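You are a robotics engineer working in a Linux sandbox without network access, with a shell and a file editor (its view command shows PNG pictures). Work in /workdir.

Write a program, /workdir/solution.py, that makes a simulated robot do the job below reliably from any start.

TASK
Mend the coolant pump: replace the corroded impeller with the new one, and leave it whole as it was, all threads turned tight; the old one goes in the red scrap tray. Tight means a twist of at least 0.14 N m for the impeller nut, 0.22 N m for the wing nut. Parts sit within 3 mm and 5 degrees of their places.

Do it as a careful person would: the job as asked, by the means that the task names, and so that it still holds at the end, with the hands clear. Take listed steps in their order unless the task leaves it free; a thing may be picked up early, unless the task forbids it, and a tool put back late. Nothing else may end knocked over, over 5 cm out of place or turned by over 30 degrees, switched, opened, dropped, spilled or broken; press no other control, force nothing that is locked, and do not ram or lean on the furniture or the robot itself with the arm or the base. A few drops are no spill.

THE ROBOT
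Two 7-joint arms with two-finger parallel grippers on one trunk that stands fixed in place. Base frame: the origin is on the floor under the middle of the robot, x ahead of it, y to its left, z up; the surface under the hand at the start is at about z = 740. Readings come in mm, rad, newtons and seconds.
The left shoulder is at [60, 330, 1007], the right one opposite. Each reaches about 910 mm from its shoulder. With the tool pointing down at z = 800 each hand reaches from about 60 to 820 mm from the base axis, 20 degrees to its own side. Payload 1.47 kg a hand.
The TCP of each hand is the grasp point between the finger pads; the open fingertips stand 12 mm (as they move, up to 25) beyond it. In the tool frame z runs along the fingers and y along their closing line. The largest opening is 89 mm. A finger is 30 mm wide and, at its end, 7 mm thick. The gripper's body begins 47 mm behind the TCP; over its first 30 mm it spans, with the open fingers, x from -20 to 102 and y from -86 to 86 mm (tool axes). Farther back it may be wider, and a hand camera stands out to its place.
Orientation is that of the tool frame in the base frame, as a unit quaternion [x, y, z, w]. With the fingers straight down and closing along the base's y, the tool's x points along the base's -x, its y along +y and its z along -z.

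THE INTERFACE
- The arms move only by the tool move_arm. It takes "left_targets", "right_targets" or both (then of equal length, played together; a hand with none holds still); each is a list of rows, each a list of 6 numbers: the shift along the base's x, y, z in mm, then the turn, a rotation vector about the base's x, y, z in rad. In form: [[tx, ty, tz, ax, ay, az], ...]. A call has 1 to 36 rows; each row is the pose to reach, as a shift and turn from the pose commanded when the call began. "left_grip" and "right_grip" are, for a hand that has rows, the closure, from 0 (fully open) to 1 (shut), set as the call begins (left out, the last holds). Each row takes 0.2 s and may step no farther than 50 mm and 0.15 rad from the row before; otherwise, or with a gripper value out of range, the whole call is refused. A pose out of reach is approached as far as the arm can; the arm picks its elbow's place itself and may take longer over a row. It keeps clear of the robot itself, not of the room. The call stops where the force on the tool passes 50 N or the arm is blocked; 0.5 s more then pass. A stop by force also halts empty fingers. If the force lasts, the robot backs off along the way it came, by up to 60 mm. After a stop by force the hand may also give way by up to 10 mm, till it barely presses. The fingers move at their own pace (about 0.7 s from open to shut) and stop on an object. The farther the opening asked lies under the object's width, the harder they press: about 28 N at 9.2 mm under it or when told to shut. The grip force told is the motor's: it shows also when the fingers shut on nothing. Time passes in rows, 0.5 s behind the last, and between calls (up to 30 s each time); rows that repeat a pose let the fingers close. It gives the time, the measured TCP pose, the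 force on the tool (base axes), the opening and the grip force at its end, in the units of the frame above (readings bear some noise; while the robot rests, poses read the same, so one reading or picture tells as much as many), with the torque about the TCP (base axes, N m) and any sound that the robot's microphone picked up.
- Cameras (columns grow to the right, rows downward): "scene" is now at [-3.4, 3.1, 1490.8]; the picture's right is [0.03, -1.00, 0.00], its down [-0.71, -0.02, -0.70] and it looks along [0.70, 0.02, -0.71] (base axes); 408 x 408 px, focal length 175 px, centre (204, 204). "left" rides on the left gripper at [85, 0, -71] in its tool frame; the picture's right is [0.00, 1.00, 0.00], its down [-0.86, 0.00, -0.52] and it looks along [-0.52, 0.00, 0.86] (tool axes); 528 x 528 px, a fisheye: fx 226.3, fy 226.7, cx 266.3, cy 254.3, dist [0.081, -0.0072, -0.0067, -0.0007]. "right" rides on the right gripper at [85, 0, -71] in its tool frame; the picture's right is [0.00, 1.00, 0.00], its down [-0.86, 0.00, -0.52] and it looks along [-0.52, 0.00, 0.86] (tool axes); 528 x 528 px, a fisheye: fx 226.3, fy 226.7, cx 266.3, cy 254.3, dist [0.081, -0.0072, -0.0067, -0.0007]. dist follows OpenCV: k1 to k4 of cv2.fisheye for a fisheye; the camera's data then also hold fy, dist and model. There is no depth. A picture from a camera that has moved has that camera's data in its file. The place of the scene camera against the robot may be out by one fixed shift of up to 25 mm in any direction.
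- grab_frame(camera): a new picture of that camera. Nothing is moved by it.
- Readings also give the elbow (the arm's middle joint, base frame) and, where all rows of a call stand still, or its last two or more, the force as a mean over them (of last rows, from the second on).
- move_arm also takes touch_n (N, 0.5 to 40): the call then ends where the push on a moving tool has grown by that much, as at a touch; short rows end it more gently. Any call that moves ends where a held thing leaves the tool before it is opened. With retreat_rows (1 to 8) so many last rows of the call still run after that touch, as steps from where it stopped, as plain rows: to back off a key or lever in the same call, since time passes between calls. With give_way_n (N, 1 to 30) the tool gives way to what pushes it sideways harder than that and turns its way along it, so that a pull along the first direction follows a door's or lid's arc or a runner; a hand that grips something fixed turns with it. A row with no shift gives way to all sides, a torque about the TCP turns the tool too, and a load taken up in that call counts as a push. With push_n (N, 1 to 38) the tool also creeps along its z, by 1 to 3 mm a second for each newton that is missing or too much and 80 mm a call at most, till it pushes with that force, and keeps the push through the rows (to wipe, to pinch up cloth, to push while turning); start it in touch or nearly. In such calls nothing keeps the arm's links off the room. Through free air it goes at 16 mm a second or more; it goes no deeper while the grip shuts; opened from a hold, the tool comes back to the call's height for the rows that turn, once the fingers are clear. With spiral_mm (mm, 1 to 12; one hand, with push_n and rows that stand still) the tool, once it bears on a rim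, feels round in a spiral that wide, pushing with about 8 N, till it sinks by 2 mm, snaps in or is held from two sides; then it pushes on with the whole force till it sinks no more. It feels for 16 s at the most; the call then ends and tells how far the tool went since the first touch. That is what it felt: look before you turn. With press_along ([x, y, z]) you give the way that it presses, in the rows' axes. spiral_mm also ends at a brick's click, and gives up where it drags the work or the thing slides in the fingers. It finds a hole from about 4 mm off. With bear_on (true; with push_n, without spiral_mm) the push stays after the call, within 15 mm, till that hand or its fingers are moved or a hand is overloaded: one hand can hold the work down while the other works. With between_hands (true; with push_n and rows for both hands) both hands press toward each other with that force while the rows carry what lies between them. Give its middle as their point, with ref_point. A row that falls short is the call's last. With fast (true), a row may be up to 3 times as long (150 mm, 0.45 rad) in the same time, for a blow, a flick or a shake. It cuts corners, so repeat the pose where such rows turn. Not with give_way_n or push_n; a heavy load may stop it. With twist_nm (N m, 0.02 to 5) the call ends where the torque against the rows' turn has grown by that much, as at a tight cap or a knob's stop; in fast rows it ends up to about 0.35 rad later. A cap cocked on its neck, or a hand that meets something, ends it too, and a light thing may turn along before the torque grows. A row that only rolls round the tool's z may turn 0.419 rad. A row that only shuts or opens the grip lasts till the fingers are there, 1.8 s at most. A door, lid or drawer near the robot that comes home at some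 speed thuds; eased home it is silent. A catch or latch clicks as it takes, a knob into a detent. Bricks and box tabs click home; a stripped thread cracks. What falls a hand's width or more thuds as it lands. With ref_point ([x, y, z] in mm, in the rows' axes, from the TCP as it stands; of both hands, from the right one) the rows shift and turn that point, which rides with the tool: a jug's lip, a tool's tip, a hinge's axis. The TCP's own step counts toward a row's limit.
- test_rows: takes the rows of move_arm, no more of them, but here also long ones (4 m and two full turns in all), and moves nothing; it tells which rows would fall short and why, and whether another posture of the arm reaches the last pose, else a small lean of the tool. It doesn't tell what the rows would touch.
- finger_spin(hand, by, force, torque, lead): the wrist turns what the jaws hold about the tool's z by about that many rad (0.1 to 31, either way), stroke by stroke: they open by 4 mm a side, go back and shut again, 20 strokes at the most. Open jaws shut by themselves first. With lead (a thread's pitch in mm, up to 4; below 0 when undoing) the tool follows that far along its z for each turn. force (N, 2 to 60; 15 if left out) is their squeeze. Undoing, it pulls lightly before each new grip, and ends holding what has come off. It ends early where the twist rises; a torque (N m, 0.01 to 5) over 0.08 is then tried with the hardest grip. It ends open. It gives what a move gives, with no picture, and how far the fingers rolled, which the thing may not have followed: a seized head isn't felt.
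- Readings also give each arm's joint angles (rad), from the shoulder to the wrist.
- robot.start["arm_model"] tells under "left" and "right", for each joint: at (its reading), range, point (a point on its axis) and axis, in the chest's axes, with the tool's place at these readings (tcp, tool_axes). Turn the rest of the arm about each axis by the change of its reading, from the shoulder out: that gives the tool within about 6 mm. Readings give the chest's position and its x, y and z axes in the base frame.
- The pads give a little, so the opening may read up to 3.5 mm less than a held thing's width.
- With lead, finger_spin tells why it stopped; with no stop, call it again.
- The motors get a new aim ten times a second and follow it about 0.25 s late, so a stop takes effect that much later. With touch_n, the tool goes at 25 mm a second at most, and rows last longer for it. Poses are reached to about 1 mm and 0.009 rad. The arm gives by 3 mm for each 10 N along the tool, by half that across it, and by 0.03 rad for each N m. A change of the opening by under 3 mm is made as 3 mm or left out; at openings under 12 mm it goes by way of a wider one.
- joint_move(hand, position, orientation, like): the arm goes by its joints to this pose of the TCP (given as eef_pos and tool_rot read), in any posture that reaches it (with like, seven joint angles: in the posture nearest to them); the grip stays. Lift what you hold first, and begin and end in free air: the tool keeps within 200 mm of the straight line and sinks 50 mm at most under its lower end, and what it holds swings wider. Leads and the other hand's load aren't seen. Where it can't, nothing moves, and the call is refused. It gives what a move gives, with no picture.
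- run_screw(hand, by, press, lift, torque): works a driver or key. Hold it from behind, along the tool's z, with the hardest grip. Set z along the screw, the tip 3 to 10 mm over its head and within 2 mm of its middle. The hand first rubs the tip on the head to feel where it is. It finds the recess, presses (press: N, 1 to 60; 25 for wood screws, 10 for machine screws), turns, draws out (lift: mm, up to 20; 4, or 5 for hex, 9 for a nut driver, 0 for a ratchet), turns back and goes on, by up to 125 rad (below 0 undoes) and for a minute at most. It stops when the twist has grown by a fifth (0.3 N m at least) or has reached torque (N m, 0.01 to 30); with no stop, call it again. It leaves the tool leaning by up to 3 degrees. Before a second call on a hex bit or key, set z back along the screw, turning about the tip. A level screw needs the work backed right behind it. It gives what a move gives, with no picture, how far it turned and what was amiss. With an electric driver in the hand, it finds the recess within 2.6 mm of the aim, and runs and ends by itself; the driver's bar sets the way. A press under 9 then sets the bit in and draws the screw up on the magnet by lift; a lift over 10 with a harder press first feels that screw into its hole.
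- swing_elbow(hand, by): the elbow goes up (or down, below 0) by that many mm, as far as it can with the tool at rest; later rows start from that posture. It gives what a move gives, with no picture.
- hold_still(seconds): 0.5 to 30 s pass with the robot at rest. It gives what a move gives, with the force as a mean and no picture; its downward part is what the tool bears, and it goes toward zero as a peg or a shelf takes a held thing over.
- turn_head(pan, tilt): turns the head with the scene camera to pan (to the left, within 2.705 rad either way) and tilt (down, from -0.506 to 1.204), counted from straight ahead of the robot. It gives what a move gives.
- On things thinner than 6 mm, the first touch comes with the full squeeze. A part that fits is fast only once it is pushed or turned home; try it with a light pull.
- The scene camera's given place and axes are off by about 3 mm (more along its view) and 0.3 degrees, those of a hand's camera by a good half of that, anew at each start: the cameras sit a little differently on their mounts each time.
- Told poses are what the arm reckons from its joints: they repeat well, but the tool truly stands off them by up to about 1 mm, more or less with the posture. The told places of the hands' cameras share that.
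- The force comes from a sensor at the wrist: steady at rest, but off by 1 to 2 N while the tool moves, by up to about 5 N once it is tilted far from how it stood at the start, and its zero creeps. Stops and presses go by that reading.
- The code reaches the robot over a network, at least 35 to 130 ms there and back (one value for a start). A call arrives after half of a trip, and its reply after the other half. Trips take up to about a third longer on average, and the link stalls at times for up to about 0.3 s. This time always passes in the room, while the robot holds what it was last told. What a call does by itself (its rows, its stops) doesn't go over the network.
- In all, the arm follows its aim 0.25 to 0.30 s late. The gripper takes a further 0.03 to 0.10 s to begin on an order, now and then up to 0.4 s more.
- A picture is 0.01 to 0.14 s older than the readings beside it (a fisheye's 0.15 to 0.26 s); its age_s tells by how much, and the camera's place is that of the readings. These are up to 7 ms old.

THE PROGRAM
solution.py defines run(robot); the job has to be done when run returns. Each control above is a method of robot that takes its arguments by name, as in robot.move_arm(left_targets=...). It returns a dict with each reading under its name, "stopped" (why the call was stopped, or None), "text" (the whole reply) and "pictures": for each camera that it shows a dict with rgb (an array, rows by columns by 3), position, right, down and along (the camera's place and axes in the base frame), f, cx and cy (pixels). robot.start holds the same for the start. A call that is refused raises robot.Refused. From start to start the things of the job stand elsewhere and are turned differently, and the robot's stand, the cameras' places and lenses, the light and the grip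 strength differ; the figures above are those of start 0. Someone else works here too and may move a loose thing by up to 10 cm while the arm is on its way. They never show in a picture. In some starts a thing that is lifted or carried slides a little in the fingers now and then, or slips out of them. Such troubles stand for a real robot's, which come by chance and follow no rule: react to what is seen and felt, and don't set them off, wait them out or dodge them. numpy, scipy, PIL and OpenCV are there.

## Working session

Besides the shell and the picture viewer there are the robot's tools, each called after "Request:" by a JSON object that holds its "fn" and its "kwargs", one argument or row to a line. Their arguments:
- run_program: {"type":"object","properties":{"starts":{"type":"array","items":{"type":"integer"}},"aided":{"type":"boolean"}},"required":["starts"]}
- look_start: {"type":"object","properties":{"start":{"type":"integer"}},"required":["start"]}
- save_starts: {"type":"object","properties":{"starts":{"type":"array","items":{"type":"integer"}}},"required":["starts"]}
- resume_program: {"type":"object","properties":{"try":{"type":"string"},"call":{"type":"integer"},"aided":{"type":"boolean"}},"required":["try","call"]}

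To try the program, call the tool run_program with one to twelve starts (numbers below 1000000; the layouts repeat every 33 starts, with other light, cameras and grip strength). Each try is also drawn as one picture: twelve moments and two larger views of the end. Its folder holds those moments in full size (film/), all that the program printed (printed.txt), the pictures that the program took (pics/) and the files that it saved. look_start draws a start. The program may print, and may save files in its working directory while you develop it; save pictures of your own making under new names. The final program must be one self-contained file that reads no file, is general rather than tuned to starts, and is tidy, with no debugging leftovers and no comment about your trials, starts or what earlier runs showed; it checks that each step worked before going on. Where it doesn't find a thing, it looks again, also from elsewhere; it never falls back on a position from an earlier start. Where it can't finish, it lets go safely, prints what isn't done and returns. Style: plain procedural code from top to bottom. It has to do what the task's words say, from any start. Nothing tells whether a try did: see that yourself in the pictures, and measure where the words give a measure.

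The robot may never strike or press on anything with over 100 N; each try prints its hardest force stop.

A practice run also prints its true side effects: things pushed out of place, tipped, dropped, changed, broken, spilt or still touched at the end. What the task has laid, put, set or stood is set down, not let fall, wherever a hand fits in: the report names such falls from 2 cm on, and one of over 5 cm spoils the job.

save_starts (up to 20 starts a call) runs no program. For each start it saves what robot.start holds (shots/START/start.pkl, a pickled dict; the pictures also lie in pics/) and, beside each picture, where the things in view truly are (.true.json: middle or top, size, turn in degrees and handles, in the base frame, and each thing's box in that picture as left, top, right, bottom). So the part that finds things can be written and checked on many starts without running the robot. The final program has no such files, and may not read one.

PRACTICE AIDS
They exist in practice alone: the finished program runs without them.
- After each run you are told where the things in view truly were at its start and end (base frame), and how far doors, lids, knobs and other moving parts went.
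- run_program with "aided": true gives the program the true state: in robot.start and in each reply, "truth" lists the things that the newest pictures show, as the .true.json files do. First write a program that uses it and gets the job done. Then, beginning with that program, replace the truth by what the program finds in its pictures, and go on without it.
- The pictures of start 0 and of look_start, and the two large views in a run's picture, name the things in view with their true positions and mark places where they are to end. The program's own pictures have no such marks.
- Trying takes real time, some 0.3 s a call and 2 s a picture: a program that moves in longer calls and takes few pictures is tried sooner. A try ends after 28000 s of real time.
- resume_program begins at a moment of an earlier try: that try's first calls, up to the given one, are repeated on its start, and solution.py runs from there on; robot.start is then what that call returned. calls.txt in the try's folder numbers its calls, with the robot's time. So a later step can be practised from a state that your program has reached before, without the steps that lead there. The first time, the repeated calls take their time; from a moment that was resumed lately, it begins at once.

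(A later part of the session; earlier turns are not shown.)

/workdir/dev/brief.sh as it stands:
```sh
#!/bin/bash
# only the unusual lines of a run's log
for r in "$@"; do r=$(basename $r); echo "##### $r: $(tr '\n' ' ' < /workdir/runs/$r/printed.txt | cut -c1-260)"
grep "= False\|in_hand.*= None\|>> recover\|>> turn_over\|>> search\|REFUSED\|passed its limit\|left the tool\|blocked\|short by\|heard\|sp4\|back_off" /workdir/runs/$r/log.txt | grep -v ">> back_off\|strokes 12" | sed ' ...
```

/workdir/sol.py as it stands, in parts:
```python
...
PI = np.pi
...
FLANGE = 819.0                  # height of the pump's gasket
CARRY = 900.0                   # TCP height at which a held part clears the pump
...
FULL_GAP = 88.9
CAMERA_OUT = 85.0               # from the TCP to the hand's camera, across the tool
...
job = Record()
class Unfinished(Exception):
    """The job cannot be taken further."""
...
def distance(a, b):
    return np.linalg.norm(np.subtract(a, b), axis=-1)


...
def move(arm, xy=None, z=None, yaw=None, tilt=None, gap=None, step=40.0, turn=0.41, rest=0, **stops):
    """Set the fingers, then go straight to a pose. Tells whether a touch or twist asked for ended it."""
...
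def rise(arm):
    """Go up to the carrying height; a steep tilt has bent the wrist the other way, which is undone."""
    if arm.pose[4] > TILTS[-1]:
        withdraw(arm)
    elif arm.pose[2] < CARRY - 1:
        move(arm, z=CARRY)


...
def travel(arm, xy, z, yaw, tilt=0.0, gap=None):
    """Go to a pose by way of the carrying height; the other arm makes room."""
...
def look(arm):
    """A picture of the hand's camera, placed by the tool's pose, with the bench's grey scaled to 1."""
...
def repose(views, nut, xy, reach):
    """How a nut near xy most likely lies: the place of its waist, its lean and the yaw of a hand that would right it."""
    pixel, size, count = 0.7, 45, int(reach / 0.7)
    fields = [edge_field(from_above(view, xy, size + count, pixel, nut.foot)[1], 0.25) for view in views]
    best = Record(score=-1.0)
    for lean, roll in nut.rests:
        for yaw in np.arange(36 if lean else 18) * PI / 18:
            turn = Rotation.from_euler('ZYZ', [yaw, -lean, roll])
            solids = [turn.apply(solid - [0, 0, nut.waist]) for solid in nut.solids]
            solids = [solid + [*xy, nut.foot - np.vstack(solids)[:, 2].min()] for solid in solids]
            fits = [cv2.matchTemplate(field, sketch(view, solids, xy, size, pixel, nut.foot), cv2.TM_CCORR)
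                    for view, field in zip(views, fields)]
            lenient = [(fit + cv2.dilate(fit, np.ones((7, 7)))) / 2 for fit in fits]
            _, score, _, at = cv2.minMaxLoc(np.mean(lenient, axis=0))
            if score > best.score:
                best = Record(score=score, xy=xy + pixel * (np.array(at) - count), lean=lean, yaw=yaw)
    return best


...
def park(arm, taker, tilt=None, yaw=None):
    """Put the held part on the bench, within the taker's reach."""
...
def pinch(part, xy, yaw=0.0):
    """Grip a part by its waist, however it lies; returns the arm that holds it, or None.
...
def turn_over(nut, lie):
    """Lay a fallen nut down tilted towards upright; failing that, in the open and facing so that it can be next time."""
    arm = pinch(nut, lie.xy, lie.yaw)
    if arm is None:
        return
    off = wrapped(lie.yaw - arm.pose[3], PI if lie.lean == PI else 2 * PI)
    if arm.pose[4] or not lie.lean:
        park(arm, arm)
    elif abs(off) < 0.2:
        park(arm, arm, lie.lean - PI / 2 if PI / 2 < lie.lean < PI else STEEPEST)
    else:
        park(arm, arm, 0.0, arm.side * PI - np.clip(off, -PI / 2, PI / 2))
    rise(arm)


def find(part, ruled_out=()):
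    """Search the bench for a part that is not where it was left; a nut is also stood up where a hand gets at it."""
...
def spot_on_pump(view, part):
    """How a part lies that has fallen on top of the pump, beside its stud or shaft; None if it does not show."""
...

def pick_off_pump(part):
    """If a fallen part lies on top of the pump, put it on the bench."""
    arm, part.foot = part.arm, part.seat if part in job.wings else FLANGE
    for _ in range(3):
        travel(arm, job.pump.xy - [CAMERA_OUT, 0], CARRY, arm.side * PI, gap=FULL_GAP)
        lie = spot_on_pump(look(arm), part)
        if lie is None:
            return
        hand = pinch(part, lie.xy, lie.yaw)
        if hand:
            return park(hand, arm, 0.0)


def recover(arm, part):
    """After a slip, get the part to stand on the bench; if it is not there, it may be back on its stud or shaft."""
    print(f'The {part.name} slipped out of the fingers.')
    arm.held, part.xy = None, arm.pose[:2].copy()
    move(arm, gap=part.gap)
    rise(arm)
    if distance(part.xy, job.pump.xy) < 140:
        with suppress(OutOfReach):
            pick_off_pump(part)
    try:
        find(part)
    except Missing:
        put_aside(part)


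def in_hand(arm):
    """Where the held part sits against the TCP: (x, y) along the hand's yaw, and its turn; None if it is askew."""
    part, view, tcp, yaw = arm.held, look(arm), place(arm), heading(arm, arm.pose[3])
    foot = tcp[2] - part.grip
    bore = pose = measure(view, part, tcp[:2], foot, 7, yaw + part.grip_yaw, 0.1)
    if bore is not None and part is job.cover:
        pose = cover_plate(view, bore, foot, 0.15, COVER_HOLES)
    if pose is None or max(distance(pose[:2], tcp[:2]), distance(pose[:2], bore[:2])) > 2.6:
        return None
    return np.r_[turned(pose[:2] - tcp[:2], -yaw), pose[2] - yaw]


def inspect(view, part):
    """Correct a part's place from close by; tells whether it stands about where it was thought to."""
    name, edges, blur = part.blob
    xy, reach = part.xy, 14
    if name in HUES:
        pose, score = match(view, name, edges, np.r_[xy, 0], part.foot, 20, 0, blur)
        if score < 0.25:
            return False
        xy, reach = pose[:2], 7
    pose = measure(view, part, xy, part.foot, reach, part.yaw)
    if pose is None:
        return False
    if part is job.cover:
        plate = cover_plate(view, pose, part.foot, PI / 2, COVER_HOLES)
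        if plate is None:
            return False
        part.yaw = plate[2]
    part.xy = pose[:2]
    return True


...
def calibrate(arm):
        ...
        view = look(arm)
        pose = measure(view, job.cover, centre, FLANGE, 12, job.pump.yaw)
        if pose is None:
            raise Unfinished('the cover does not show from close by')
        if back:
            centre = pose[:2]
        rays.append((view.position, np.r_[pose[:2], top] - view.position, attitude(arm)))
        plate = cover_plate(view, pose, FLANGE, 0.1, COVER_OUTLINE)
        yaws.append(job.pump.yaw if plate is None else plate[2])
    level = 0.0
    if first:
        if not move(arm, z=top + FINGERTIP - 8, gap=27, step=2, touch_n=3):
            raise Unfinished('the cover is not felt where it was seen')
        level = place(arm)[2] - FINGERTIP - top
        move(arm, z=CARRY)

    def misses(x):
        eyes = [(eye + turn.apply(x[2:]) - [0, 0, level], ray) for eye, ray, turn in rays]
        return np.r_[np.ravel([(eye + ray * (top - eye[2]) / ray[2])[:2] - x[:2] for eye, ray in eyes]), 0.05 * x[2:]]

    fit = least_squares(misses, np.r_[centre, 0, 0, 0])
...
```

```bash
cd /workdir && for s in 344 351 354; do echo "## $s"; sed -n '/@@ DROP/,$p' runs/041_start$s/log.txt | grep -v "^#[0-9]* t[0-9]\|test_rows\|pic \|views 1" | cut -c1-190 | head -32; done; grep -h "spot_on_pump" runs/041_*/log.txt | cut -c1-140
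```

```text
## 344
@@ DROP first wing nut d 36 at (14.6 27.6)
>> recover (left first_wing_nut)
>> pick_off_pump (first_wing_nut)
  << spot_on_pump(first_wing_nut) = None T(702 74 748) y175.0 t90 T(585 40 836) y-90.0 t0 cpu3.2
  << pick_off_pump(first_wing_nut) = None  cpu3.2
>> find (first_wing_nut)
>> search (first_wing_nut ())
  << spot(first_wing_nut) = False (599.7 127.4) T(702 74 748) y175.0 t90 T(585 40 836) y-90.0 t0
  << spot(first_wing_nut) = False (599.7 127.4) T(702 74 748) y175.0 t90 T(585 40 836) y-90.0 t0
  << spot(first_wing_nut) = True (578.6 234.2) T(702 74 748) y175.0 t90 T(585 40 836) y-90.0 t0
  << search(first_wing_nut) = None  cpu1.1
  << repose(first_wing_nut) = rec views 4 score 0.04 at (568.8 220.2) lean 90 yaw 5.59 T(702 74 748) y175.0 t90 T(585 40 836) y-90.0 t0 cpu1.1
>> search (first_wing_nut ((578.6 234.2)))
  << spot(first_wing_nut) = False (578.6 234.2) T(702 74 748) y175.0 t90 T(585 40 836) y-90.0 t0
  << spot(first_wing_nut) = False (578.6 234.2) T(702 74 748) y175.0 t90 T(585 40 836) y-90.0 t0
  << spot(first_wing_nut) = True (528.5 108.1) T(702 74 748) y175.0 t90 T(585 40 836) y-90.0 t0
  << search(first_wing_nut) = None 
  << repose(first_wing_nut) = rec views 4 score 0.24 at (532.7 107.4) lean 0 yaw 0.00 T(702 74 748) y175.0 t90 T(585 40 836) y-90.0 t0 cpu1.2
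>> search (first_wing_nut ((578.6 234.2) (528.5 108.1)))
  << spot(first_wing_nut) = False (528.5 108.1) T(702 74 748) y175.0 t90 T(585 40 836) y-90.0 t0
  << spot(first_wing_nut) = False (528.5 108.1) T(702 74 748) y175.0 t90 T(585 40 836) y-90.0 t0
  << spot(first_wing_nut) = False (528.5 108.1) T(702 74 748) y175.0 t90 T(585 40 836) y-90.0 t0
  << spot(first_wing_nut) = False (528.5 108.1) T(702 74 748) y175.0 t90 T(585 40 836) y-90.0 t0
  << spot(first_wing_nut) = False (528.5 108.1) T(702 74 748) y175.0 t90 T(585 40 836) y-90.0 t0
  << spot(first_wing_nut) = False (528.5 108.1) T(702 74 748) y175.0 t90 T(585 40 836) y-90.0 t0
  << spot(first_wing_nut) = False (528.5 108.1) T(702 74 748) y175.0 t90 T(585 40 836) y-90.0 t0
  << spot(first_wing_nut) = True (662.5 29.8) T(702 74 748) y175.0 t90 T(585 40 836) y-90.0 t0
  << search(first_wing_nut) = None  cpu3.2
  << repose(first_wing_nut) = rec views 4 score 0.11 at (657.6 41.7) lean 90 yaw 4.01 T(702 74 748) y175.0 t90 T(585 40 836) y-90.0 t0 cpu1.2
>> search (first_wing_nut ((578.6 234.2) (528.5 108.1) (662.5 29.8)))
  << spot(first_wing_nut) = False (662.5 29.8) T(702 74 748) y175.0 t90 T(585 40 836) y-90.0 t0
  << spot(first_wing_nut) = True (552.9 -14.3) T(702 74 748) y175.0 t90 T(585 40 836) y-90.0 t0
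## 351
@@ DROP first wing nut d 27 at (-14.2 37.3)
>> recover (left first_wing_nut)
>> pick_off_pump (first_wing_nut)
  << spot_on_pump(first_wing_nut) = rec 0.46 (622.8 37.4) T(622 38 836) y-106.0 t0 T(635 -60 836) y-90.0 t0 cpu3.3
>> pinch (first_wing_nut (622.8 37.4) 2.8)
  << pinch(first_wing_nut) = None 
  << spot_on_pump(first_wing_nut) = None T(618 37 836) y-87.0 t0 T(635 -60 836) y-90.0 t0 cpu3.2
  << pick_off_pump(first_wing_nut) = None  cpu6.6
>> find (first_wing_nut)
>> search (first_wing_nut ())
  << spot(first_wing_nut) = True (642.6 -105.1) T(618 37 836) y-87.0 t0 T(635 -60 836) y-90.0 t0
  << search(first_wing_nut) = None 
  << repose(first_wing_nut) = rec views 4 score 0.14 at (645.4 -94.6) lean 0 yaw 0.00 T(618 37 836) y-87.0 t0 T(635 -60 836) y-90.0 t0 cpu1.2
>> search (first_wing_nut ((642.6 -105.1)))
  << spot(first_wing_nut) = True (607.1 102.2) T(618 37 836) y-87.0 t0 T(635 -60 836) y-90.0 t0
  << search(first_wing_nut) = None 
  << repose(first_wing_nut) = rec views 4 score 0.14 at (616.2 86.8) lean 90 yaw 3.84 T(618 37 836) y-87.0 t0 T(635 -60 836) y-90.0 t0 cpu1.2
>> search (first_wing_nut ((642.6 -105.1) (607.1 102.2)))
  << spot(first_wing_nut) = False (607.1 102.2) T(618 37 836) y-87.0 t0 T(635 -60 836) y-90.0 t0
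  << spot(first_wing_nut) = False (607.1 102.2) T(618 37 836) y-87.0 t0 T(635 -60 836) y-90.0 t0
  << spot(first_wing_nut) = False (607.1 102.2) T(618 37 836) y-87.0 t0 T(635 -60 836) y-90.0 t0
  << spot(first_wing_nut) = False (607.1 102.2) T(618 37 836) y-87.0 t0 T(635 -60 836) y-90.0 t0
  << spot(first_wing_nut) = False (607.1 102.2) T(618 37 836) y-87.0 t0 T(635 -60 836) y-90.0 t0
  << spot(first_wing_nut) = False (607.1 102.2) T(618 37 836) y-87.0 t0 T(635 -60 836) y-90.0 t0
  << spot(first_wing_nut) = False (607.1 102.2) T(618 37 836) y-87.0 t0 T(635 -60 836) y-90.0 t0
  << spot(first_wing_nut) = False (607.1 102.2) T(618 37 836) y-87.0 t0 T(635 -60 836) y-90.0 t0
  << spot(first_wing_nut) = False (607.1 102.2) T(618 37 836) y-87.0 t0 T(635 -60 836) y-90.0 t0
  << spot(first_wing_nut) = False (607.1 102.2) T(618 37 836) y-87.0 t0 T(635 -60 836) y-90.0 t0
  << spot(first_wing_nut) = False (607.1 102.2) 
>> back_off (left first_wing_nut)
## 354
@@ DROP first wing nut d 24 at (-19.0 45.2)
>> recover (left first_wing_nut)
>> pick_off_pump (first_wing_nut)
  << spot_on_pump(first_wing_nut) = rec 0.49 (616.9 95.3) T(616 95 836) y-103.0 t0 T(635 -10 836) y-90.0 t0 cpu3.1
>> pinch (first_wing_nut (616.9 95.3) 3.0)
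>> find (first_wing_nut)
>> search (first_wing_nut ())
  << spot(first_wing_nut) = True (642.5 -55.7) T(616 95 836) y-103.0 t0 T(635 -10 836) y-90.0 t0
  << search(first_wing_nut) = None 
  << repose(first_wing_nut) = rec views 4 score 0.15 at (633.4 -68.3) lean 90 yaw 5.06 T(616 95 836) y-103.0 t0 T(635 -10 836) y-90.0 t0 cpu1.1
>> search (first_wing_nut ((642.5 -55.7)))
  << spot(first_wing_nut) = True (608.2 167.6) T(616 95 836) y-103.0 t0 T(635 -10 836) y-90.0 t0
  << search(first_wing_nut) = None 
  << repose(first_wing_nut) = rec views 4 score 0.07 at (598.4 153.6) lean 0 yaw 2.97 T(616 95 836) y-103.0 t0 T(635 -10 836) y-90.0 t0 cpu1.2
>> search (first_wing_nut ((642.5 -55.7) (608.2 167.6)))
  << spot(first_wing_nut) = False (608.2 167.6) T(616 95 836) y-103.0 t0 T(635 -10 836) y-90.0 t0
  << spot(first_wing_nut) = False (608.2 167.6) T(616 95 836) y-103.0 t0 T(635 -10 836) y-90.0 t0
  << spot(first_wing_nut) = False (608.2 167.6) T(616 95 836) y-103.0 t0 T(635 -10 836) y-90.0 t0
  << spot(first_wing_nut) = False (608.2 167.6) T(635 -10 836) y-90.0 t0
  << spot(first_wing_nut) = True (621.9 124.2) T(616 95 836) y-103.0 t0 T(635 -10 836) y-90.0 t0
  << search(first_wing_nut) = None  cpu1.2
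  << repose(first_wing_nut) = rec views 4 score 0.15 at (615.6 134.7) lean 121 yaw 3.84 T(616 95 836) y-103.0 t0 T(635 -10 836) y-90.0 t0 cpu1.2
>> search (first_wing_nut ((642.5 -55.7) (608.2 167.6) (621.9 124.2)))
  << spot(first_wing_nut) = False (621.9 124.2) T(616 95 836) y-103.0 t0 T(635 -10 836) y-90.0 t0
  << spot(first_wing_nut) = False (621.9 124.2) T(616 95 836) y-103.0 t0 T(635 -10 836) y-90.0 t0
  << spot(first_wing_nut) = True (616.3 144.9) T(616 95 836) y-103.0 t0 T(635 -10 836) y-90.0 t0
  << search(first_wing_nut) = None  cpu1.2
  << repose(first_wing_nut) = rec views 4 score 0.16 at (616.3 134.4) lean 121 yaw 3.84 T(616 95 836) y-103.0 t0 T(635 -10 836) y-90.0 t0 cpu1.2
>> search (first_wing_nut ((642.5 -55.7) (608.2 167.6) (621.9 124.2) (616.3 144.9)))
  << spot(first_wing_nut) = False (616.3 144.9) T(616 95 836) y-103.0 t0 T(635 -10 836) y-90.0 t0
  << spot(first_wing_nut) = False (616.3 144.9) T(616 95 836) y-103.0 t0 T(635 -10 836) y-90.0 t0
  << spot(first_wing_nut) = False (616.3 144.9) T(616 95 836) y-103.0 t0 T(635 -10 836) y-90.0 t0
  << spot_on_pump(first_wing_nut) = rec 0.49 (614.9 -71.2) T(614 -71 836) y-102.0 t0 T(635 -160 836) y-90.0 t0 cpu3.1
  << spot_on_pump(impeller_nut) = rec 0.98 (619.7 -109.8) T(618 -109 825) y-83.0 t73
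  << spot_on_pump(corroded_impeller) = rec 0.99 (611.6 -130.9) T(610 -131 832) y-89.0 t0
  << spot_on_pump(first_wing_nut) = None T(702 74 748) y175.0 t90 T(585 40 836) y-90.0 t0 cpu3.2
  << spot_on_pump(first_wing_nut) = rec 0.43 (613.0 25.5) T(613 26 836) y-103.0 t0 T(635 -60 836) y-90.0 t0 cpu3.4
  << spot_on_pump(impeller_nut) = rec 1.00 (612.3 5.5) T(611 7 824) y28.0 t47
  << spot_on_pump(corroded_impeller) = None T(540 3 753) y-131.0 t0
  << spot_on_pump(first_wing_nut) = rec 0.50 (574.0 -2.0) T(573 -1 836) y-102.0 t0 T(585 -110 836) y-90.0 t0 cpu3.3
  << spot_on_pump(impeller_nut) = rec 0.68 (568.1 -65.7) T(569 -65 821) y36.0 t143
  << spot_on_pump(corroded_impeller) = rec 0.79 (553.4 -44.4) 
  << spot_on_pump(first_wing_nut) = rec 0.48 (565.9 -18.7) T(566 -20 836) y-103.0 t0 T(585 -110 836) y-90.0 t0 cpu3.2
  << spot_on_pump(impeller_nut) = rec 1.00 (583.9 -67.1) T(583 -68 825) y-35.0 t108
  << spot_on_pump(corroded_impeller) = rec 0.58 (578.4 -64.6) T(579 -69 835) y-101.0 t59
  << spot_on_pump(first_wing_nut) = rec 0.49 (563.1 36.8) T(563 36 836) y-104.0 t0 T(585 -60 836) y-90.0 t0 cpu3.1
  << spot_on_pump(impeller_nut) = rec 0.93 (559.4 6.9) T(562 8 823) y-71.0 t30
  << spot_on_pump(corroded_impeller) = rec 0.47 (585.5 34.7) T(461 -4 756) y-74.0 t140
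  << spot_on_pump(corroded_impeller) = rec 0.49 (584.7 -33.4) T(461 -4 756) y-74.0 t140
  << spot_on_pump(corroded_impeller) = rec 0.49 (585.5 -33.4) T(461 -4 756) y-74.0 t140
  << spot_on_pump(first_wing_nut) = rec 0.48 (568.7 129.7) T(568 130 836) y-101.0 t0 T(585 40 836) y-90.0 t0 cpu3.2
  << spot_on_pump(impeller_nut) = rec 1.00 (551.4 114.2) T(553 114 826) y-130.0 t180
  << spot_on_pump(corroded_impeller) = rec 0.51 (570.3 98.2) T(567 99 835) y-71.0 t70
  << spot_on_pump(first_wing_nut) = rec 0.46 (622.8 37.4) T(622 38 836) y-106.0 t0 T(635 -60 836) y-90.0 t0 cpu3.3
  << spot_on_pump(first_wing_nut) = None T(618 37 836) y-87.0 t0 T(635 -60 836) y-90.0 t0 cpu3.2
  << spot_on_pump(first_wing_nut) = rec 0.45 (648.8 -4.1) T(650 -3 836) y-103.0 t0 T(635 -110 836) y-90.0 t0 cpu3.3
  << spot_on_pump(impeller_nut) = rec 0.99 (618.4 -63.3) T(617 -61 822) y-71.0 t145
  << spot_on_pump(corroded_impeller) = rec 0.49 (635.3 -16.8) T(487 -40 752) y-41.0 t180
  << spot_on_pump(corroded_impeller) = rec 0.46 (634.9 -15.8) T(487 -40 752) y-41.0 t180
  << spot_on_pump(corroded_impeller) = rec 0.47 (635.3 -15.8) T(487 -40 752) y-41.0 t180
  << spot_on_pump(first_wing_nut) = rec 0.50 (570.1 -13.4) T(569 -14 836) y-101.0 t0 T(585 -110 836) y-90.0 t0 cpu3.3
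  << spot_on_pump(impeller_nut) = rec 0.85 (567.5 -65.9) T(566 -62 825) y-13.0 t124
  << spot_on_pump(corroded_impeller) = rec 0.83 (559.3 -78.8) T(560 -77 832) y-88.0 t0
  << spot_on_pump(first_wing_nut) = rec 0.49 (616.9 95.3) T(616 95 836) y-103.0 t0 T(635 -10 836) y-90.0 t0 cpu3.1
  << spot_on_pump(first_wing_nut) = rec 0.52 (616.4 134.2) T(616 133 836) y-103.0 t0 T(635 40 836) y-90.0 t0 cpu3.1
  << spot_on_pump(impeller_nut) = rec 1.00 (612.4 108.3) T(610 108 824) y-92.0 t19
  << spot_on_pump(corroded_impeller) = rec 0.49 (634.9 66.8) T(498 151 756) y-105.0 t140
  << spot_on_pump(corroded_impeller) = rec 0.46 (634.5 133.8) T(498 151 756) y-105.0 t140
  << spot_on_pump(corroded_impeller) = rec 0.45 (634.7 134.2) T(498 151 756) y-105.0 t140
```

```bash
cd /workdir && python3 - <<'EOF'
s = open('sol.py').read()
old = s[s.index('def pick_off_pump(part):'):s.index('def in_hand(arm):')]
new = '''def pick_off_pump(part):
    """If a fallen part lies on top of the pump where a hand gets at it, put it on the bench."""
    arm, part.foot = part.arm, part.seat if part in job.wings else FLANGE
    with suppress(OutOfReach):
        for _ in range(3):
            travel(arm, job.pump.xy - [CAMERA_OUT, 0], CARRY, arm.side * PI, gap=FULL_GAP)
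            lie = spot_on_pump(look(arm), part)
            if lie is None:
                return
            hand = pinch(part, lie.xy, lie.yaw)
            if hand:
                return park(hand, arm, 0.0)


def recover(arm, part):
    """After a slip, get the part to stand on the bench; it may also lie on the pump, or back on its stud or shaft.

    A wing nut on the cover is easily taken for one on the bench, so it is looked for there first.
    """
    print(f'The {part.name} slipped out of the fingers.')
    arm.held, part.xy = None, arm.pose[:2].copy()
    move(arm, gap=part.gap)
    rise(arm)
    if part in job.wings and distance(part.xy, job.pump.xy) < 140:
        pick_off_pump(part)
    for remedy in (pick_off_pump, put_aside):
        with suppress(Missing):
            return find(part)
        remedy(part)


'''
s = s.replace(old, new)
open('sol.py', 'w').write(s)
EOF
sed -n '/>> pinch/,/<< pinch/p' runs/041_start351/log.txt | cut -c1-170 | head -14; sed -n '/>> pinch (corroded/,/<< pinch/p' runs/041_start348/log.txt | cut -c1-170 | head -14; grep -c . runs/041_start347/log.txt; sed -n '/@@ DROP corroded/,$p' runs/041_start347/log.txt | grep -v "^#[0-9]* t[0-9]\|test_rows\|pic \|views 1" | cut -c1-150 | head -30
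```

```text
>> pinch (first_wing_nut (622.8 37.4) 2.8)
#77 test_rows ok
#78 t142 l n4 p(550.6 -0.3 899.9) y-1.51 l0.003 F(0.1 -0.2 -0.3) M(0.03 0.02 0.00) g88.7 j71.8  
#79 t143 l n2 p(617.5 26.7 899.9) y-1.52 l0.000 F(0.1 -0.6 -0.1) M(0.06 0.00 0.00) g88.7 j71.7  
#80 t144 l n2 p(617.4 27.3 900.1) y-1.51 l0.003 F(0.1 -0.3 0.1) M(0.04 0.01 0.00) g88.7 j71.7  
#81 test_rows ok
#82 t146 l n4 G48 p(618.1 27.5 899.7) y-1.51 l0.345 F(0.0 0.2 -0.2) M(-0.01 0.00 -0.01) g48.0 j71.9  
#83 t147 l n2 p(617.9 27.7 898.4) y-1.51 l0.344 F(0.1 0.1 0.2) M(-0.01 0.03 0.00) g48.0 j71.9  
#84 t150 l n9 to4 p(618.7 28.6 858.0) y-1.51 l0.343 F(0.8 1.2 1.1) M(-0.05 -0.04 0.02) g48.4 j71.9 STOP:stopped in row 9 (left hand): the force on the tool changed  
#85 t151 l n1 p(618.1 28.6 859.3) y-1.51 l0.346 F(1.4 2.1 -0.1) M(0.02 0.02 0.06) g48.4 j71.9  
#86 t152 l n1 G0 p(618.9 28.7 862.5) y-1.51 l0.347 F(0.9 2.9 3.1) M(0.01 -0.02 0.03) g4.0 j71.9  
#87 t154 l n1 G48 p(619.2 28.6 862.5) y-1.51 l0.347 F(-0.2 -0.1 0.1) M(0.03 -0.02 -0.02) g48.4 j71.9  
#88 t155 l n2 p(617.7 27.1 900.2) y-1.51 l0.347 F(-0.3 -0.1 0.1) M(0.01 -0.03 -0.02) g48.4 j71.9  
  << pinch(first_wing_nut) = None 
>> pinch (corroded_impeller (585.5 34.7) 0.0)
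#307 test_rows ok
#308 t502 l n4 p(500.3 -0.1 900.1) y1.91 l0.002 F(-0.1 0.3 -0.4) M(-0.05 -0.02 0.02) g88.8 j7-0.8  
#309 t503 l n3 p(585.5 34.0 899.8) y1.91 l0.003 F(-0.1 0.0 -0.2) M(-0.02 -0.02 0.02) g88.8 j7-0.9  
#310 t504 l n2 p(585.1 34.6 899.7) y1.91 l0.002 F(0.0 0.4 -0.3) M(-0.06 -0.01 0.02) g88.8 j7-0.9  
#311 t505 l n3 G80 p(585.1 34.6 903.1) y1.91 l0.002 F(0.2 0.2 -0.5) M(-0.03 0.03 0.02) g79.9 j7-0.9  
#312 t508 l n9 to4 p(585.4 34.6 861.0) y1.91 l0.004 F(-0.1 0.4 -0.2) M(-0.06 -0.02 0.02) g79.9 j7-1.0  
#313 t512 l n19 to3 p(585.7 34.2 834.2) y1.91 l0.003 F(0.0 -0.1 1.1) M(-0.07 0.02 0.03) g79.9 j7-1.0  
#314 t513 l n1 p(585.8 34.6 835.1) y1.91 l0.004 F(-0.1 0.4 -0.3) M(-0.06 -0.01 0.02) g79.9 j7-1.0  
#315 t515 l n1 G0 p(585.2 32.2 843.1) y1.91 l0.004 F(-4.6 0.1 11.6) M(0.08 0.17 0.08) g0.0 j7-1.0  
#316 t517 l n1 G80 p(585.2 31.6 842.5) y1.91 l0.000 F(-0.1 0.4 -0.5) M(-0.05 -0.01 0.02) g79.7 j7-1.0  
#317 t518 l n2 p(585.1 34.2 898.7) y1.91 l0.003 F(-0.1 0.1 -0.8) M(-0.02 0.00 0.02) g79.7 j7-0.9  
  << pinch(corroded_impeller) = None 
>> pinch (corroded_impeller (584.7 -33.4) 0.0)
621
@@ DROP corroded impeller d 10 at (-6.5 -6.8)
>> recover (right corroded_impeller)
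>> pick_off_pump (corroded_impeller)
  << match() = ((578.45 -64.59 0.00) 0.58) brown
  << spot_on_pump(corroded_impeller) = rec 0.58 (578.4 -64.6) T(579 -69 835) y-101.0 t59
>> pinch (corroded_impeller (578.4 -64.6) 0.0)
  << pinch(corroded_impeller) = right 
>> park (right right 0.0)
  << free_spot(right right) = ((364.56 -290.15) -1.91) 
>> set_down (right (364.6 -290.1) 740.0 -1.9 0.0)
  << set_down(right) = True 
  << park(right right) = None 
  << pick_off_pump(corroded_impeller) = None 
>> find (corroded_impeller)
>> search (corroded_impeller ())
  << match() = ((371.55 -274.06 0.00) 1.00) brown
  << spot(corroded_impeller) = True (371.5 -274.1) T(371 -274 753) y-84.0 t0
  << search(corroded_impeller) = None 
  << find(corroded_impeller) = None 
  << recover(right corroded_impeller) = None 
@@ DONE corroded impeller T(371 -274 753) y-84.0 t0
==== STEP 6 put it in the scrap tray (call 385, t614)
  << tray_place(left) = ((670.46 183.59) 2.43 0.00) 
>> fetch (left corroded_impeller 0.0)
>> pick_up (left corroded_impeller 0.0)
  << match() = ((373.40 -269.99 0.00) 0.99) brown
  << match() = ((373.40 -270.66 4.72) 0.51) bright
  << measure(corroded_impeller) = (373.51 -270.52 4.72) 
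  << inspect(corroded_impeller) = True (373.5 -270.5) T(371 -274 753) y-84.0 t0
>> grasp (left corroded_impeller 3.1 0.0)
```

```bash
cd /workdir && python3 - <<'EOF'
s = open('sol.py').read()
old = '''        if pose is None:
            raise Unfinished('the cover does not show from close by')
        if back:
'''
new = '''        if pose is None:
            continue
        if back:
'''
assert old in s
s = s.replace(old, new)
old = '''        yaws.append(job.pump.yaw if plate is None else plate[2])
    level = 0.0
'''
new = '''        yaws.append(job.pump.yaw if plate is None else plate[2])
    if len(rays) < 3:
        raise Unfinished('the cover does not show from close by')
    level = 0.0
'''
assert old in s
s = s.replace(old, new)
s = s.replace('''"""How a nut near xy most likely lies: the place of its waist, its lean and the yaw of a hand that would right it."""''', '''"""How a nut near xy most likely lies: its waist's place, its lean and the yaw of a hand that would right it."""''')
s = s.replace('''"""Lay a fallen nut down tilted towards upright; failing that, in the open and facing so that it can be next time."""''', '''"""Lay a fallen nut down tilted towards upright; failing that, in the open and facing the way that allows it."""''')
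open('sol.py', 'w').write(s)
EOF
awk 'length > 120 {print FILENAME": "FNR": "length}' sol.py
python3 - <<'EOF'
import ast, re
src = open('/workdir/sol.py').read()
t = ast.parse(src)
names = [n.name for n in t.body if isinstance(n, (ast.FunctionDef, ast.ClassDef))] + [x.id for n in t.body if isinstance(n, ast.Assign) for x in n.targets if isinstance(x, ast.Name)]
print('unused:', [n for n in names if len(re.findall(r'\b' + n + r'\b', src)) < 2])
EOF
cat sol.py dev/debug.py > solution.py && python3 -c "import solution"
```

```text
unused: []
```

Request:
{"fn": "run_program", "kwargs": {
  "starts": [380,381,382,383,384,385,386,387,388,389,390,391],
  "aided": true
}}

```text
start 380: the program ran to its end; ended at 1152 s after 712 calls; force stops 0; side effects: none; picture: runs/042_start380/film.png
truly, at the start (base frame, mm): new impeller middle [619.0, -196.0, 753.0], turned -43.0 degrees; pump cover middle [585.0, -50.0, 837.0], turned -90.0 degrees; impeller nut middle [585.0, -50.0, 837.0], turned -90.0 degrees; wing nut middle [585.0, 10.0, 836.0], turned -90.0 degrees; wing nut middle [585.0, -110.0, 836.0], turned -90.0 degrees; red scrap tray top [670.0, 180.0, 744.0], turned -90.0 degrees; scrap tray middle [670.0, 180.0, 752.0], turned -90.0 degrees
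truly, at the end (base frame, mm): pump cover middle [585.0, -49.0, 837.0], turned -90.0 degrees; impeller nut middle [585.0, -50.0, 837.0], turned 108.0 degrees; wing nut middle [585.0, 10.0, 836.0], turned -4.0 degrees; wing nut middle [585.0, -110.0, 836.0], turned 103.0 degrees; corroded impeller middle [673.0, 184.0, 757.0], turned -127.0 degrees; red scrap tray top [670.0, 180.0, 744.0], turned -90.0 degrees
The impeller nut slipped out of the fingers.
The pump is mended and the corroded impeller lies in the scrap tray.

start 381: the program ran to its end; ended at 953 s after 563 calls; force stops 0; side effects: none; picture: runs/042_start381/film.png
truly, at the start (base frame, mm): new impeller middle [631.0, -119.0, 753.0], turned 95.0 degrees; pump cover middle [585.0, 0.0, 837.0], turned -90.0 degrees; wing nut middle [585.0, 60.0, 836.0], turned -90.0 degrees; wing nut middle [585.0, -60.0, 836.0], turned -90.0 degrees; red scrap tray top [670.0, 230.0, 744.0], turned -90.0 degrees
truly, at the end (base frame, mm): pump cover middle [585.0, 1.0, 837.0], turned -90.0 degrees; impeller nut middle [585.0, 0.0, 837.0], turned 170.0 degrees; wing nut middle [585.0, 60.0, 836.0], turned 97.0 degrees; wing nut middle [585.0, -60.0, 836.0], turned 102.0 degrees; corroded impeller middle [670.0, 230.0, 757.0], turned -98.0 degrees; red scrap tray top [670.0, 230.0, 744.0], turned -90.0 degrees
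The new impeller slipped out of the fingers.
The pump is mended and the corroded impeller lies in the scrap tray.

start 382: the program ran to its end; ended at 932 s after 543 calls; force stops 0; side effects: none; picture: runs/042_start382/film.png
truly, at the start (base frame, mm): new impeller middle [515.0, 45.0, 753.0], turned 8.0 degrees; pump cover middle [685.0, 50.0, 837.0], turned -90.0 degrees; wing nut middle [685.0, 110.0, 836.0], turned -90.0 degrees; wing nut middle [685.0, -10.0, 836.0], turned -90.0 degrees; red scrap tray top [770.0, 280.0, 744.0], turned -90.0 degrees; scrap tray middle [770.0, 280.0, 752.0], turned -90.0 degrees
truly, at the end (base frame, mm): pump cover middle [685.0, 50.0, 837.0], turned -90.0 degrees; impeller nut middle [685.0, 50.0, 837.0], turned 177.0 degrees; wing nut middle [685.0, 110.0, 836.0], turned 99.0 degrees; wing nut middle [685.0, -10.0, 836.0], turned 97.0 degrees; corroded impeller middle [758.0, 300.0, 757.0], turned -11.0 degrees; red scrap tray top [770.0, 280.0, 744.0], turned -90.0 degrees
The pump is mended and the corroded impeller lies in the scrap tray.

start 383: the program ran to its end; ended at 1005 s after 612 calls; force stops 0; side effects: none; picture: runs/042_start383/film.png
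truly, at the start (base frame, mm): new impeller middle [468.0, 1.0, 753.0], turned -94.0 degrees; pump cover middle [585.0, 100.0, 837.0], turned -90.0 degrees; wing nut middle [585.0, 160.0, 836.0], turned -90.0 degrees; wing nut middle [585.0, 40.0, 836.0], turned -90.0 degrees; red scrap tray top [670.0, 330.0, 744.0], turned -90.0 degrees; scrap tray middle [670.0, 330.0, 752.0], turned -90.0 degrees
truly, at the end (base frame, mm): pump cover middle [585.0, 100.0, 837.0], turned -90.0 degrees; impeller nut middle [585.0, 100.0, 837.0], turned -177.0 degrees; wing nut middle [585.0, 160.0, 836.0], turned 97.0 degrees; wing nut middle [585.0, 40.0, 836.0], turned 102.0 degrees; corroded impeller middle [661.0, 340.0, 756.0], turned 162.0 degrees; red scrap tray top [662.0, 338.0, 744.0], turned -88.0 degrees; scrap tray middle [662.0, 338.0, 752.0], turned -88.0 degrees
The corroded impeller slipped out of the fingers.
The pump is mended and the corroded impeller lies in the scrap tray.

start 384: the program ran to its end; ended at 958 s after 556 calls; force stops 0; side effects: none; picture: runs/042_start384/film.png
truly, at the start (base frame, mm): new impeller middle [725.0, -239.0, 753.0], turned 136.0 degrees; pump cover middle [635.0, 0.0, 837.0], turned -90.0 degrees; wing nut middle [635.0, 60.0, 836.0], turned -90.0 degrees; wing nut middle [635.0, -60.0, 836.0], turned -90.0 degrees; red scrap tray top [720.0, 230.0, 744.0], turned -90.0 degrees
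truly, at the end (base frame, mm): pump cover middle [636.0, 0.0, 837.0], turned -90.0 degrees; impeller nut middle [635.0, 0.0, 837.0], turned -174.0 degrees; wing nut middle [635.0, 60.0, 836.0], turned 95.0 degrees; wing nut middle [635.0, -60.0, 836.0], turned 99.0 degrees; corroded impeller middle [718.0, 230.0, 757.0], turned -103.0 degrees; red scrap tray top [720.0, 230.0, 744.0], turned -90.0 degrees
The pump is mended and the corroded impeller lies in the scrap tray.

start 385: the program ran to its end; ended at 1001 s after 635 calls; force stops 0; side effects: none; picture: runs/042_start385/film.png
truly, at the start (base frame, mm): new impeller middle [557.0, -139.0, 753.0], turned 5.0 degrees; pump cover middle [635.0, -50.0, 837.0], turned -90.0 degrees; wing nut middle [635.0, 10.0, 836.0], turned -90.0 degrees; wing nut middle [635.0, -110.0, 836.0], turned -90.0 degrees; red scrap tray top [605.0, 104.0, 744.0], turned 65.0 degrees; scrap tray middle [605.0, 104.0, 752.0], turned 65.0 degrees
truly, at the end (base frame, mm): pump cover middle [636.0, -50.0, 837.0], turned -90.0 degrees; impeller nut middle [635.0, -50.0, 837.0], turned 178.0 degrees; wing nut middle [635.0, 10.0, 836.0], turned -66.0 degrees; wing nut middle [635.0, -110.0, 836.0], turned 99.0 degrees; corroded impeller middle [601.0, 108.0, 757.0], turned 59.0 degrees; red scrap tray top [605.0, 104.0, 744.0], turned 65.0 degrees
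The cover slipped out of the fingers.
The pump is mended and the corroded impeller lies in the scrap tray.

start 386: the program ran to its end; ended at 933 s after 546 calls; force stops 0; side effects: none; picture: runs/042_start386/film.png
truly, at the start (base frame, mm): new impeller middle [448.0, -62.0, 753.0], turned -163.0 degrees; pump cover middle [585.0, -50.0, 837.0], turned -90.0 degrees; wing nut middle [585.0, 10.0, 836.0], turned -90.0 degrees; wing nut middle [585.0, -110.0, 836.0], turned -90.0 degrees; red scrap tray top [616.0, 94.0, 744.0], turned -178.0 degrees; scrap tray middle [616.0, 94.0, 752.0], turned -178.0 degrees
truly, at the end (base frame, mm): new impeller middle [585.0, -50.0, 818.0], turned -10.0 degrees; pump cover middle [585.0, -50.0, 837.0], turned -90.0 degrees; impeller nut middle [585.0, -50.0, 837.0], turned 170.0 degrees; wing nut middle [585.0, 10.0, 836.0], turned 105.0 degrees; wing nut middle [585.0, -110.0, 836.0], turned 100.0 degrees; corroded impeller middle [613.0, 96.0, 757.0], turned 17.0 degrees; red scrap tray top [616.0, 94.0, 744.0], turned -178.0 degrees
The pump is mended and the corroded impeller lies in the scrap tray.

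start 387: the program ran to its end; ended at 936 s after 534 calls; force stops 0; side effects: none; picture: runs/042_start387/film.png
truly, at the start (base frame, mm): new impeller middle [614.0, -97.0, 753.0], turned -65.0 degrees; pump cover middle [635.0, 50.0, 837.0], turned -90.0 degrees; wing nut middle [635.0, 110.0, 836.0], turned -90.0 degrees; wing nut middle [635.0, -10.0, 836.0], turned -90.0 degrees; red scrap tray top [720.0, 280.0, 744.0], turned -90.0 degrees; scrap tray middle [720.0, 280.0, 752.0], turned -90.0 degrees
truly, at the end (base frame, mm): pump cover middle [635.0, 51.0, 837.0], turned -90.0 degrees; impeller nut middle [635.0, 50.0, 837.0], turned 160.0 degrees; wing nut middle [635.0, 110.0, 836.0], turned 94.0 degrees; wing nut middle [635.0, -10.0, 836.0], turned 103.0 degrees; corroded impeller middle [719.0, 280.0, 757.0], turned -93.0 degrees; red scrap tray top [720.0, 280.0, 744.0], turned -90.0 degrees
The pump is mended and the corroded impeller lies in the scrap tray.

start 388: the program ran to its end; ended at 934 s after 546 calls; force stops 0; side effects: none; picture: runs/042_start388/film.png
truly, at the start (base frame, mm): new impeller middle [610.0, 201.0, 753.0], turned -157.0 degrees; pump cover middle [635.0, 100.0, 837.0], turned -90.0 degrees; wing nut middle [635.0, 160.0, 836.0], turned -90.0 degrees; wing nut middle [635.0, 40.0, 836.0], turned -90.0 degrees; red scrap tray top [720.0, 330.0, 744.0], turned -90.0 degrees
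truly, at the end (base frame, mm): pump cover middle [636.0, 100.0, 837.0], turned -90.0 degrees; impeller nut middle [635.0, 100.0, 837.0], turned 180.0 degrees; wing nut middle [635.0, 160.0, 836.0], turned 89.0 degrees; wing nut middle [635.0, 40.0, 836.0], turned 102.0 degrees; corroded impeller middle [722.0, 329.0, 757.0], turned -93.0 degrees; red scrap tray top [720.0, 330.0, 744.0], turned -90.0 degrees
The cover slipped out of the fingers.
The cover slipped out of the fingers.
The pump is mended and the corroded impeller lies in the scrap tray.

start 389: the program ran to its end; ended at 1063 s after 623 calls; force stops 0; side effects: none; picture: runs/042_start389/film.png
truly, at the start (base frame, mm): new impeller middle [737.0, -19.0, 753.0], turned 29.0 degrees; pump cover middle [635.0, -100.0, 837.0], turned -90.0 degrees; wing nut middle [635.0, -40.0, 836.0], turned -90.0 degrees; wing nut middle [635.0, -160.0, 836.0], turned -90.0 degrees; red scrap tray top [720.0, 130.0, 744.0], turned -90.0 degrees
truly, at the end (base frame, mm): pump cover middle [636.0, -100.0, 837.0], turned -90.0 degrees; impeller nut middle [635.0, -100.0, 837.0], turned 158.0 degrees; wing nut middle [635.0, -40.0, 836.0], turned 96.0 degrees; wing nut middle [635.0, -160.0, 836.0], turned 100.0 degrees; corroded impeller middle [720.0, 134.0, 757.0], turned -115.0 degrees; red scrap tray top [720.0, 130.0, 744.0], turned -90.0 degrees
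The corroded impeller slipped out of the fingers.
The new impeller slipped out of the fingers.
The pump is mended and the corroded impeller lies in the scrap tray.

start 390: the program ran to its end; ended at 904 s after 549 calls; force stops 0; side effects: none; picture: runs/042_start390/film.png
truly, at the start (base frame, mm): new impeller middle [625.0, -176.0, 753.0], turned -65.0 degrees; pump cover middle [635.0, 100.0, 837.0], turned -90.0 degrees; wing nut middle [635.0, 160.0, 836.0], turned -90.0 degrees; wing nut middle [635.0, 40.0, 836.0], turned -90.0 degrees; red scrap tray top [625.0, 250.0, 744.0], turned -4.0 degrees
truly, at the end (base frame, mm): pump cover middle [636.0, 100.0, 837.0], turned -90.0 degrees; impeller nut middle [635.0, 100.0, 837.0], turned -176.0 degrees; wing nut middle [635.0, 160.0, 836.0], turned 98.0 degrees; wing nut middle [635.0, 40.0, 836.0], turned 110.0 degrees; corroded impeller middle [627.0, 253.0, 757.0], turned 30.0 degrees; red scrap tray top [625.0, 250.0, 744.0], turned -5.0 degrees; scrap tray middle [625.0, 250.0, 752.0], turned -5.0 degrees
The new impeller slipped out of the fingers.
The pump is mended and the corroded impeller lies in the scrap tray.

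start 391: the program ran to its end; ended at 1008 s after 566 calls; force stops 0; side effects: none; picture: runs/042_start391/film.png
truly, at the start (base frame, mm): new impeller middle [674.0, 0.0, 753.0], turned 177.0 degrees; pump cover middle [585.0, -50.0, 837.0], turned -90.0 degrees; impeller nut middle [585.0, -50.0, 837.0], turned -90.0 degrees; wing nut middle [585.0, 10.0, 836.0], turned -90.0 degrees; wing nut middle [585.0, -110.0, 836.0], turned -90.0 degrees; red scrap tray top [670.0, 180.0, 744.0], turned -90.0 degrees
truly, at the end (base frame, mm): pump cover middle [585.0, -50.0, 837.0], turned -90.0 degrees; impeller nut middle [585.0, -50.0, 837.0], turned 161.0 degrees; wing nut middle [585.0, 10.0, 836.0], turned 91.0 degrees; wing nut middle [585.0, -110.0, 836.0], turned 102.0 degrees; corroded impeller middle [672.0, 181.0, 757.0], turned -130.0 degrees; red scrap tray top [670.0, 180.0, 744.0], turned -90.0 degrees
The pump is mended and the corroded impeller lies in the scrap tray.
```

```bash
cd /workdir && cat dev/tq.py | head -30; python3 dev/tq.py 042; N=6 dev/brief.sh runs/042_start380 runs/042_start385 runs/042_start383 runs/042_start388
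```

```text
import sys,re,glob,os
for d in sorted(glob.glob('/workdir/runs/%s*'%sys.argv[1])):
    L=open(d+'/log.txt').read().split('\n'); out=[]; idle=0; cur=None
    for i,l in enumerate(L):
        m=re.search(r'M\(\S+ \S+ (\S+)\)',l)
        if m:
            if ' G0 ' in l: idle=last
            last=float(m[1])
            if cur is not None: cur.append(last-idle)
        if l.startswith('>> tighten'): cur=[]
        if '<< tighten' in l:
            s=sorted(cur); out.append('%s:%s %.2f/%.2f n%d'%(l.split()[2][:3],'T' if 'True' in l else 'F',s[-1],s[-min(3,len(s))],len(s))); cur=None
    F=max(abs(float(x)) for l in L for m in [re.search(r' F\(([^)]*)\)',l)] if m for x in m[1].split())
    print(os.path.basename(d),' | '.join(out),'maxF',F)
042_start380 imp:T 0.23/0.20 n10 | sec:T 0.39/0.25 n12 | fir:T 0.38/0.33 n13 maxF 8.6
042_start381 imp:T 0.20/0.17 n12 | sec:T 0.43/0.25 n11 | fir:T 0.39/0.30 n14 maxF 7.9
042_start382 imp:T 0.23/0.17 n10 | fir:T 0.41/0.25 n11 | sec:T 0.40/0.29 n12 maxF 8.2
042_start383 imp:T 0.18/0.18 n12 | sec:T 0.42/0.25 n11 | fir:T 0.42/0.23 n12 maxF 8.5
042_start384 imp:T 0.18/0.17 n12 | sec:T 0.40/0.34 n12 | fir:T 0.44/0.27 n14 maxF 9.9
042_start385 imp:F 0.04/0.02 n8 | imp:T 0.22/0.17 n10 | sec:T 0.37/0.29 n12 | fir:T 0.39/0.27 n6 maxF 7.2
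042_start386 imp:T 0.20/0.20 n12 | sec:T 0.44/0.34 n12 | fir:T 0.39/0.28 n10 maxF 9.3
042_start387 imp:T 0.22/0.19 n10 | sec:T 0.46/0.26 n9 | fir:T 0.38/0.27 n14 maxF 7.8
042_start388 imp:T 0.22/0.20 n10 | sec:T 0.38/0.24 n10 | fir:T 0.50/0.34 n17 maxF 8.2
042_start389 imp:T 0.21/0.17 n10 | sec:T 0.43/0.25 n11 | fir:T 0.38/0.21 n14 maxF 7.9
042_start390 imp:T 0.23/0.18 n10 | sec:T 0.42/0.25 n8 | fir:T 0.41/0.30 n12 maxF 8.6
042_start391 imp:T 0.22/0.18 n10 | sec:T 0.38/0.24 n11 | fir:T 0.38/0.33 n16 maxF 9.1
##### 042_start380: The impeller nut slipped out of the fingers. The pump is mended and the corroded impeller lies in the scrap tray. 
  << screw_on(right impeller_nut) = False 
#328 t580 r n8 p(435.9 -198.7 898.9) y-1.57 l0.004 STOP:stopped in row 3 (right hand): the held thing left the tool; heard: thud
>> recover (right impeller_nut)
>> search (impeller_nut ())
>> turn_over (impeller_nut rec)
#370 test_rows right hand would fall short: row 5 (row 5: joint 5 at its end (1 is at the shoulder); short by 43.0 mm and 0.0 rad; another posture of the arm reaches the last pose)
##### 042_start385: The cover slipped out of the fingers. The pump is mended and the corroded impeller lies in the scrap tray. 
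#145 t272 r n7 p(465.9 -63.4 899.0) y3.14 l0.006 STOP:stopped in row 5 (right hand): the held thing left the tool; 
>> recover (right cover)
>> search (cover ())
  << grasp(right new_impeller) = False 
  << grasp(right new_impeller) = False 
  << grasp(right new_impeller) = False 
##### 042_start383: The corroded impeller slipped out of the fingers. The pump is mended and the corroded impeller lies in the scrap tray. 
#224 t422 l n3 p(676.1 336.1 827.5) y1.52 l0.004 STOP:stopped in row 3 (left hand): the held thing left the tool;  
>> recover (left corroded_impeller)
>> search (corroded_impeller ())
  << grasp(left corroded_impeller) = False 
  << grasp(left corroded_impeller) = False 
  << grasp(left corroded_impeller) = False 
##### 042_start388: The cover slipped out of the fingers. The cover slipped out of the fingers. The pump is mended and the corroded impeller lies in the scrap tray. 
#146 t277 l n7 p(374.3 120.5 899.6) y3.14 l0.002  heard: thud
#147 t277 l n3 p(374.4 120.1 893.0) y3.14 l0.000 STOP:stopped in row 1 (left hand): the held thing left the tool;  
>> recover (left cover)
>> search (cover ())
#353 t617 l n4 p(361.8 120.4 899.7) y3.12 l0.002 STOP:stopped in row 4 (left hand): the held thing left the tool;  
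>> recover (left cover)
```

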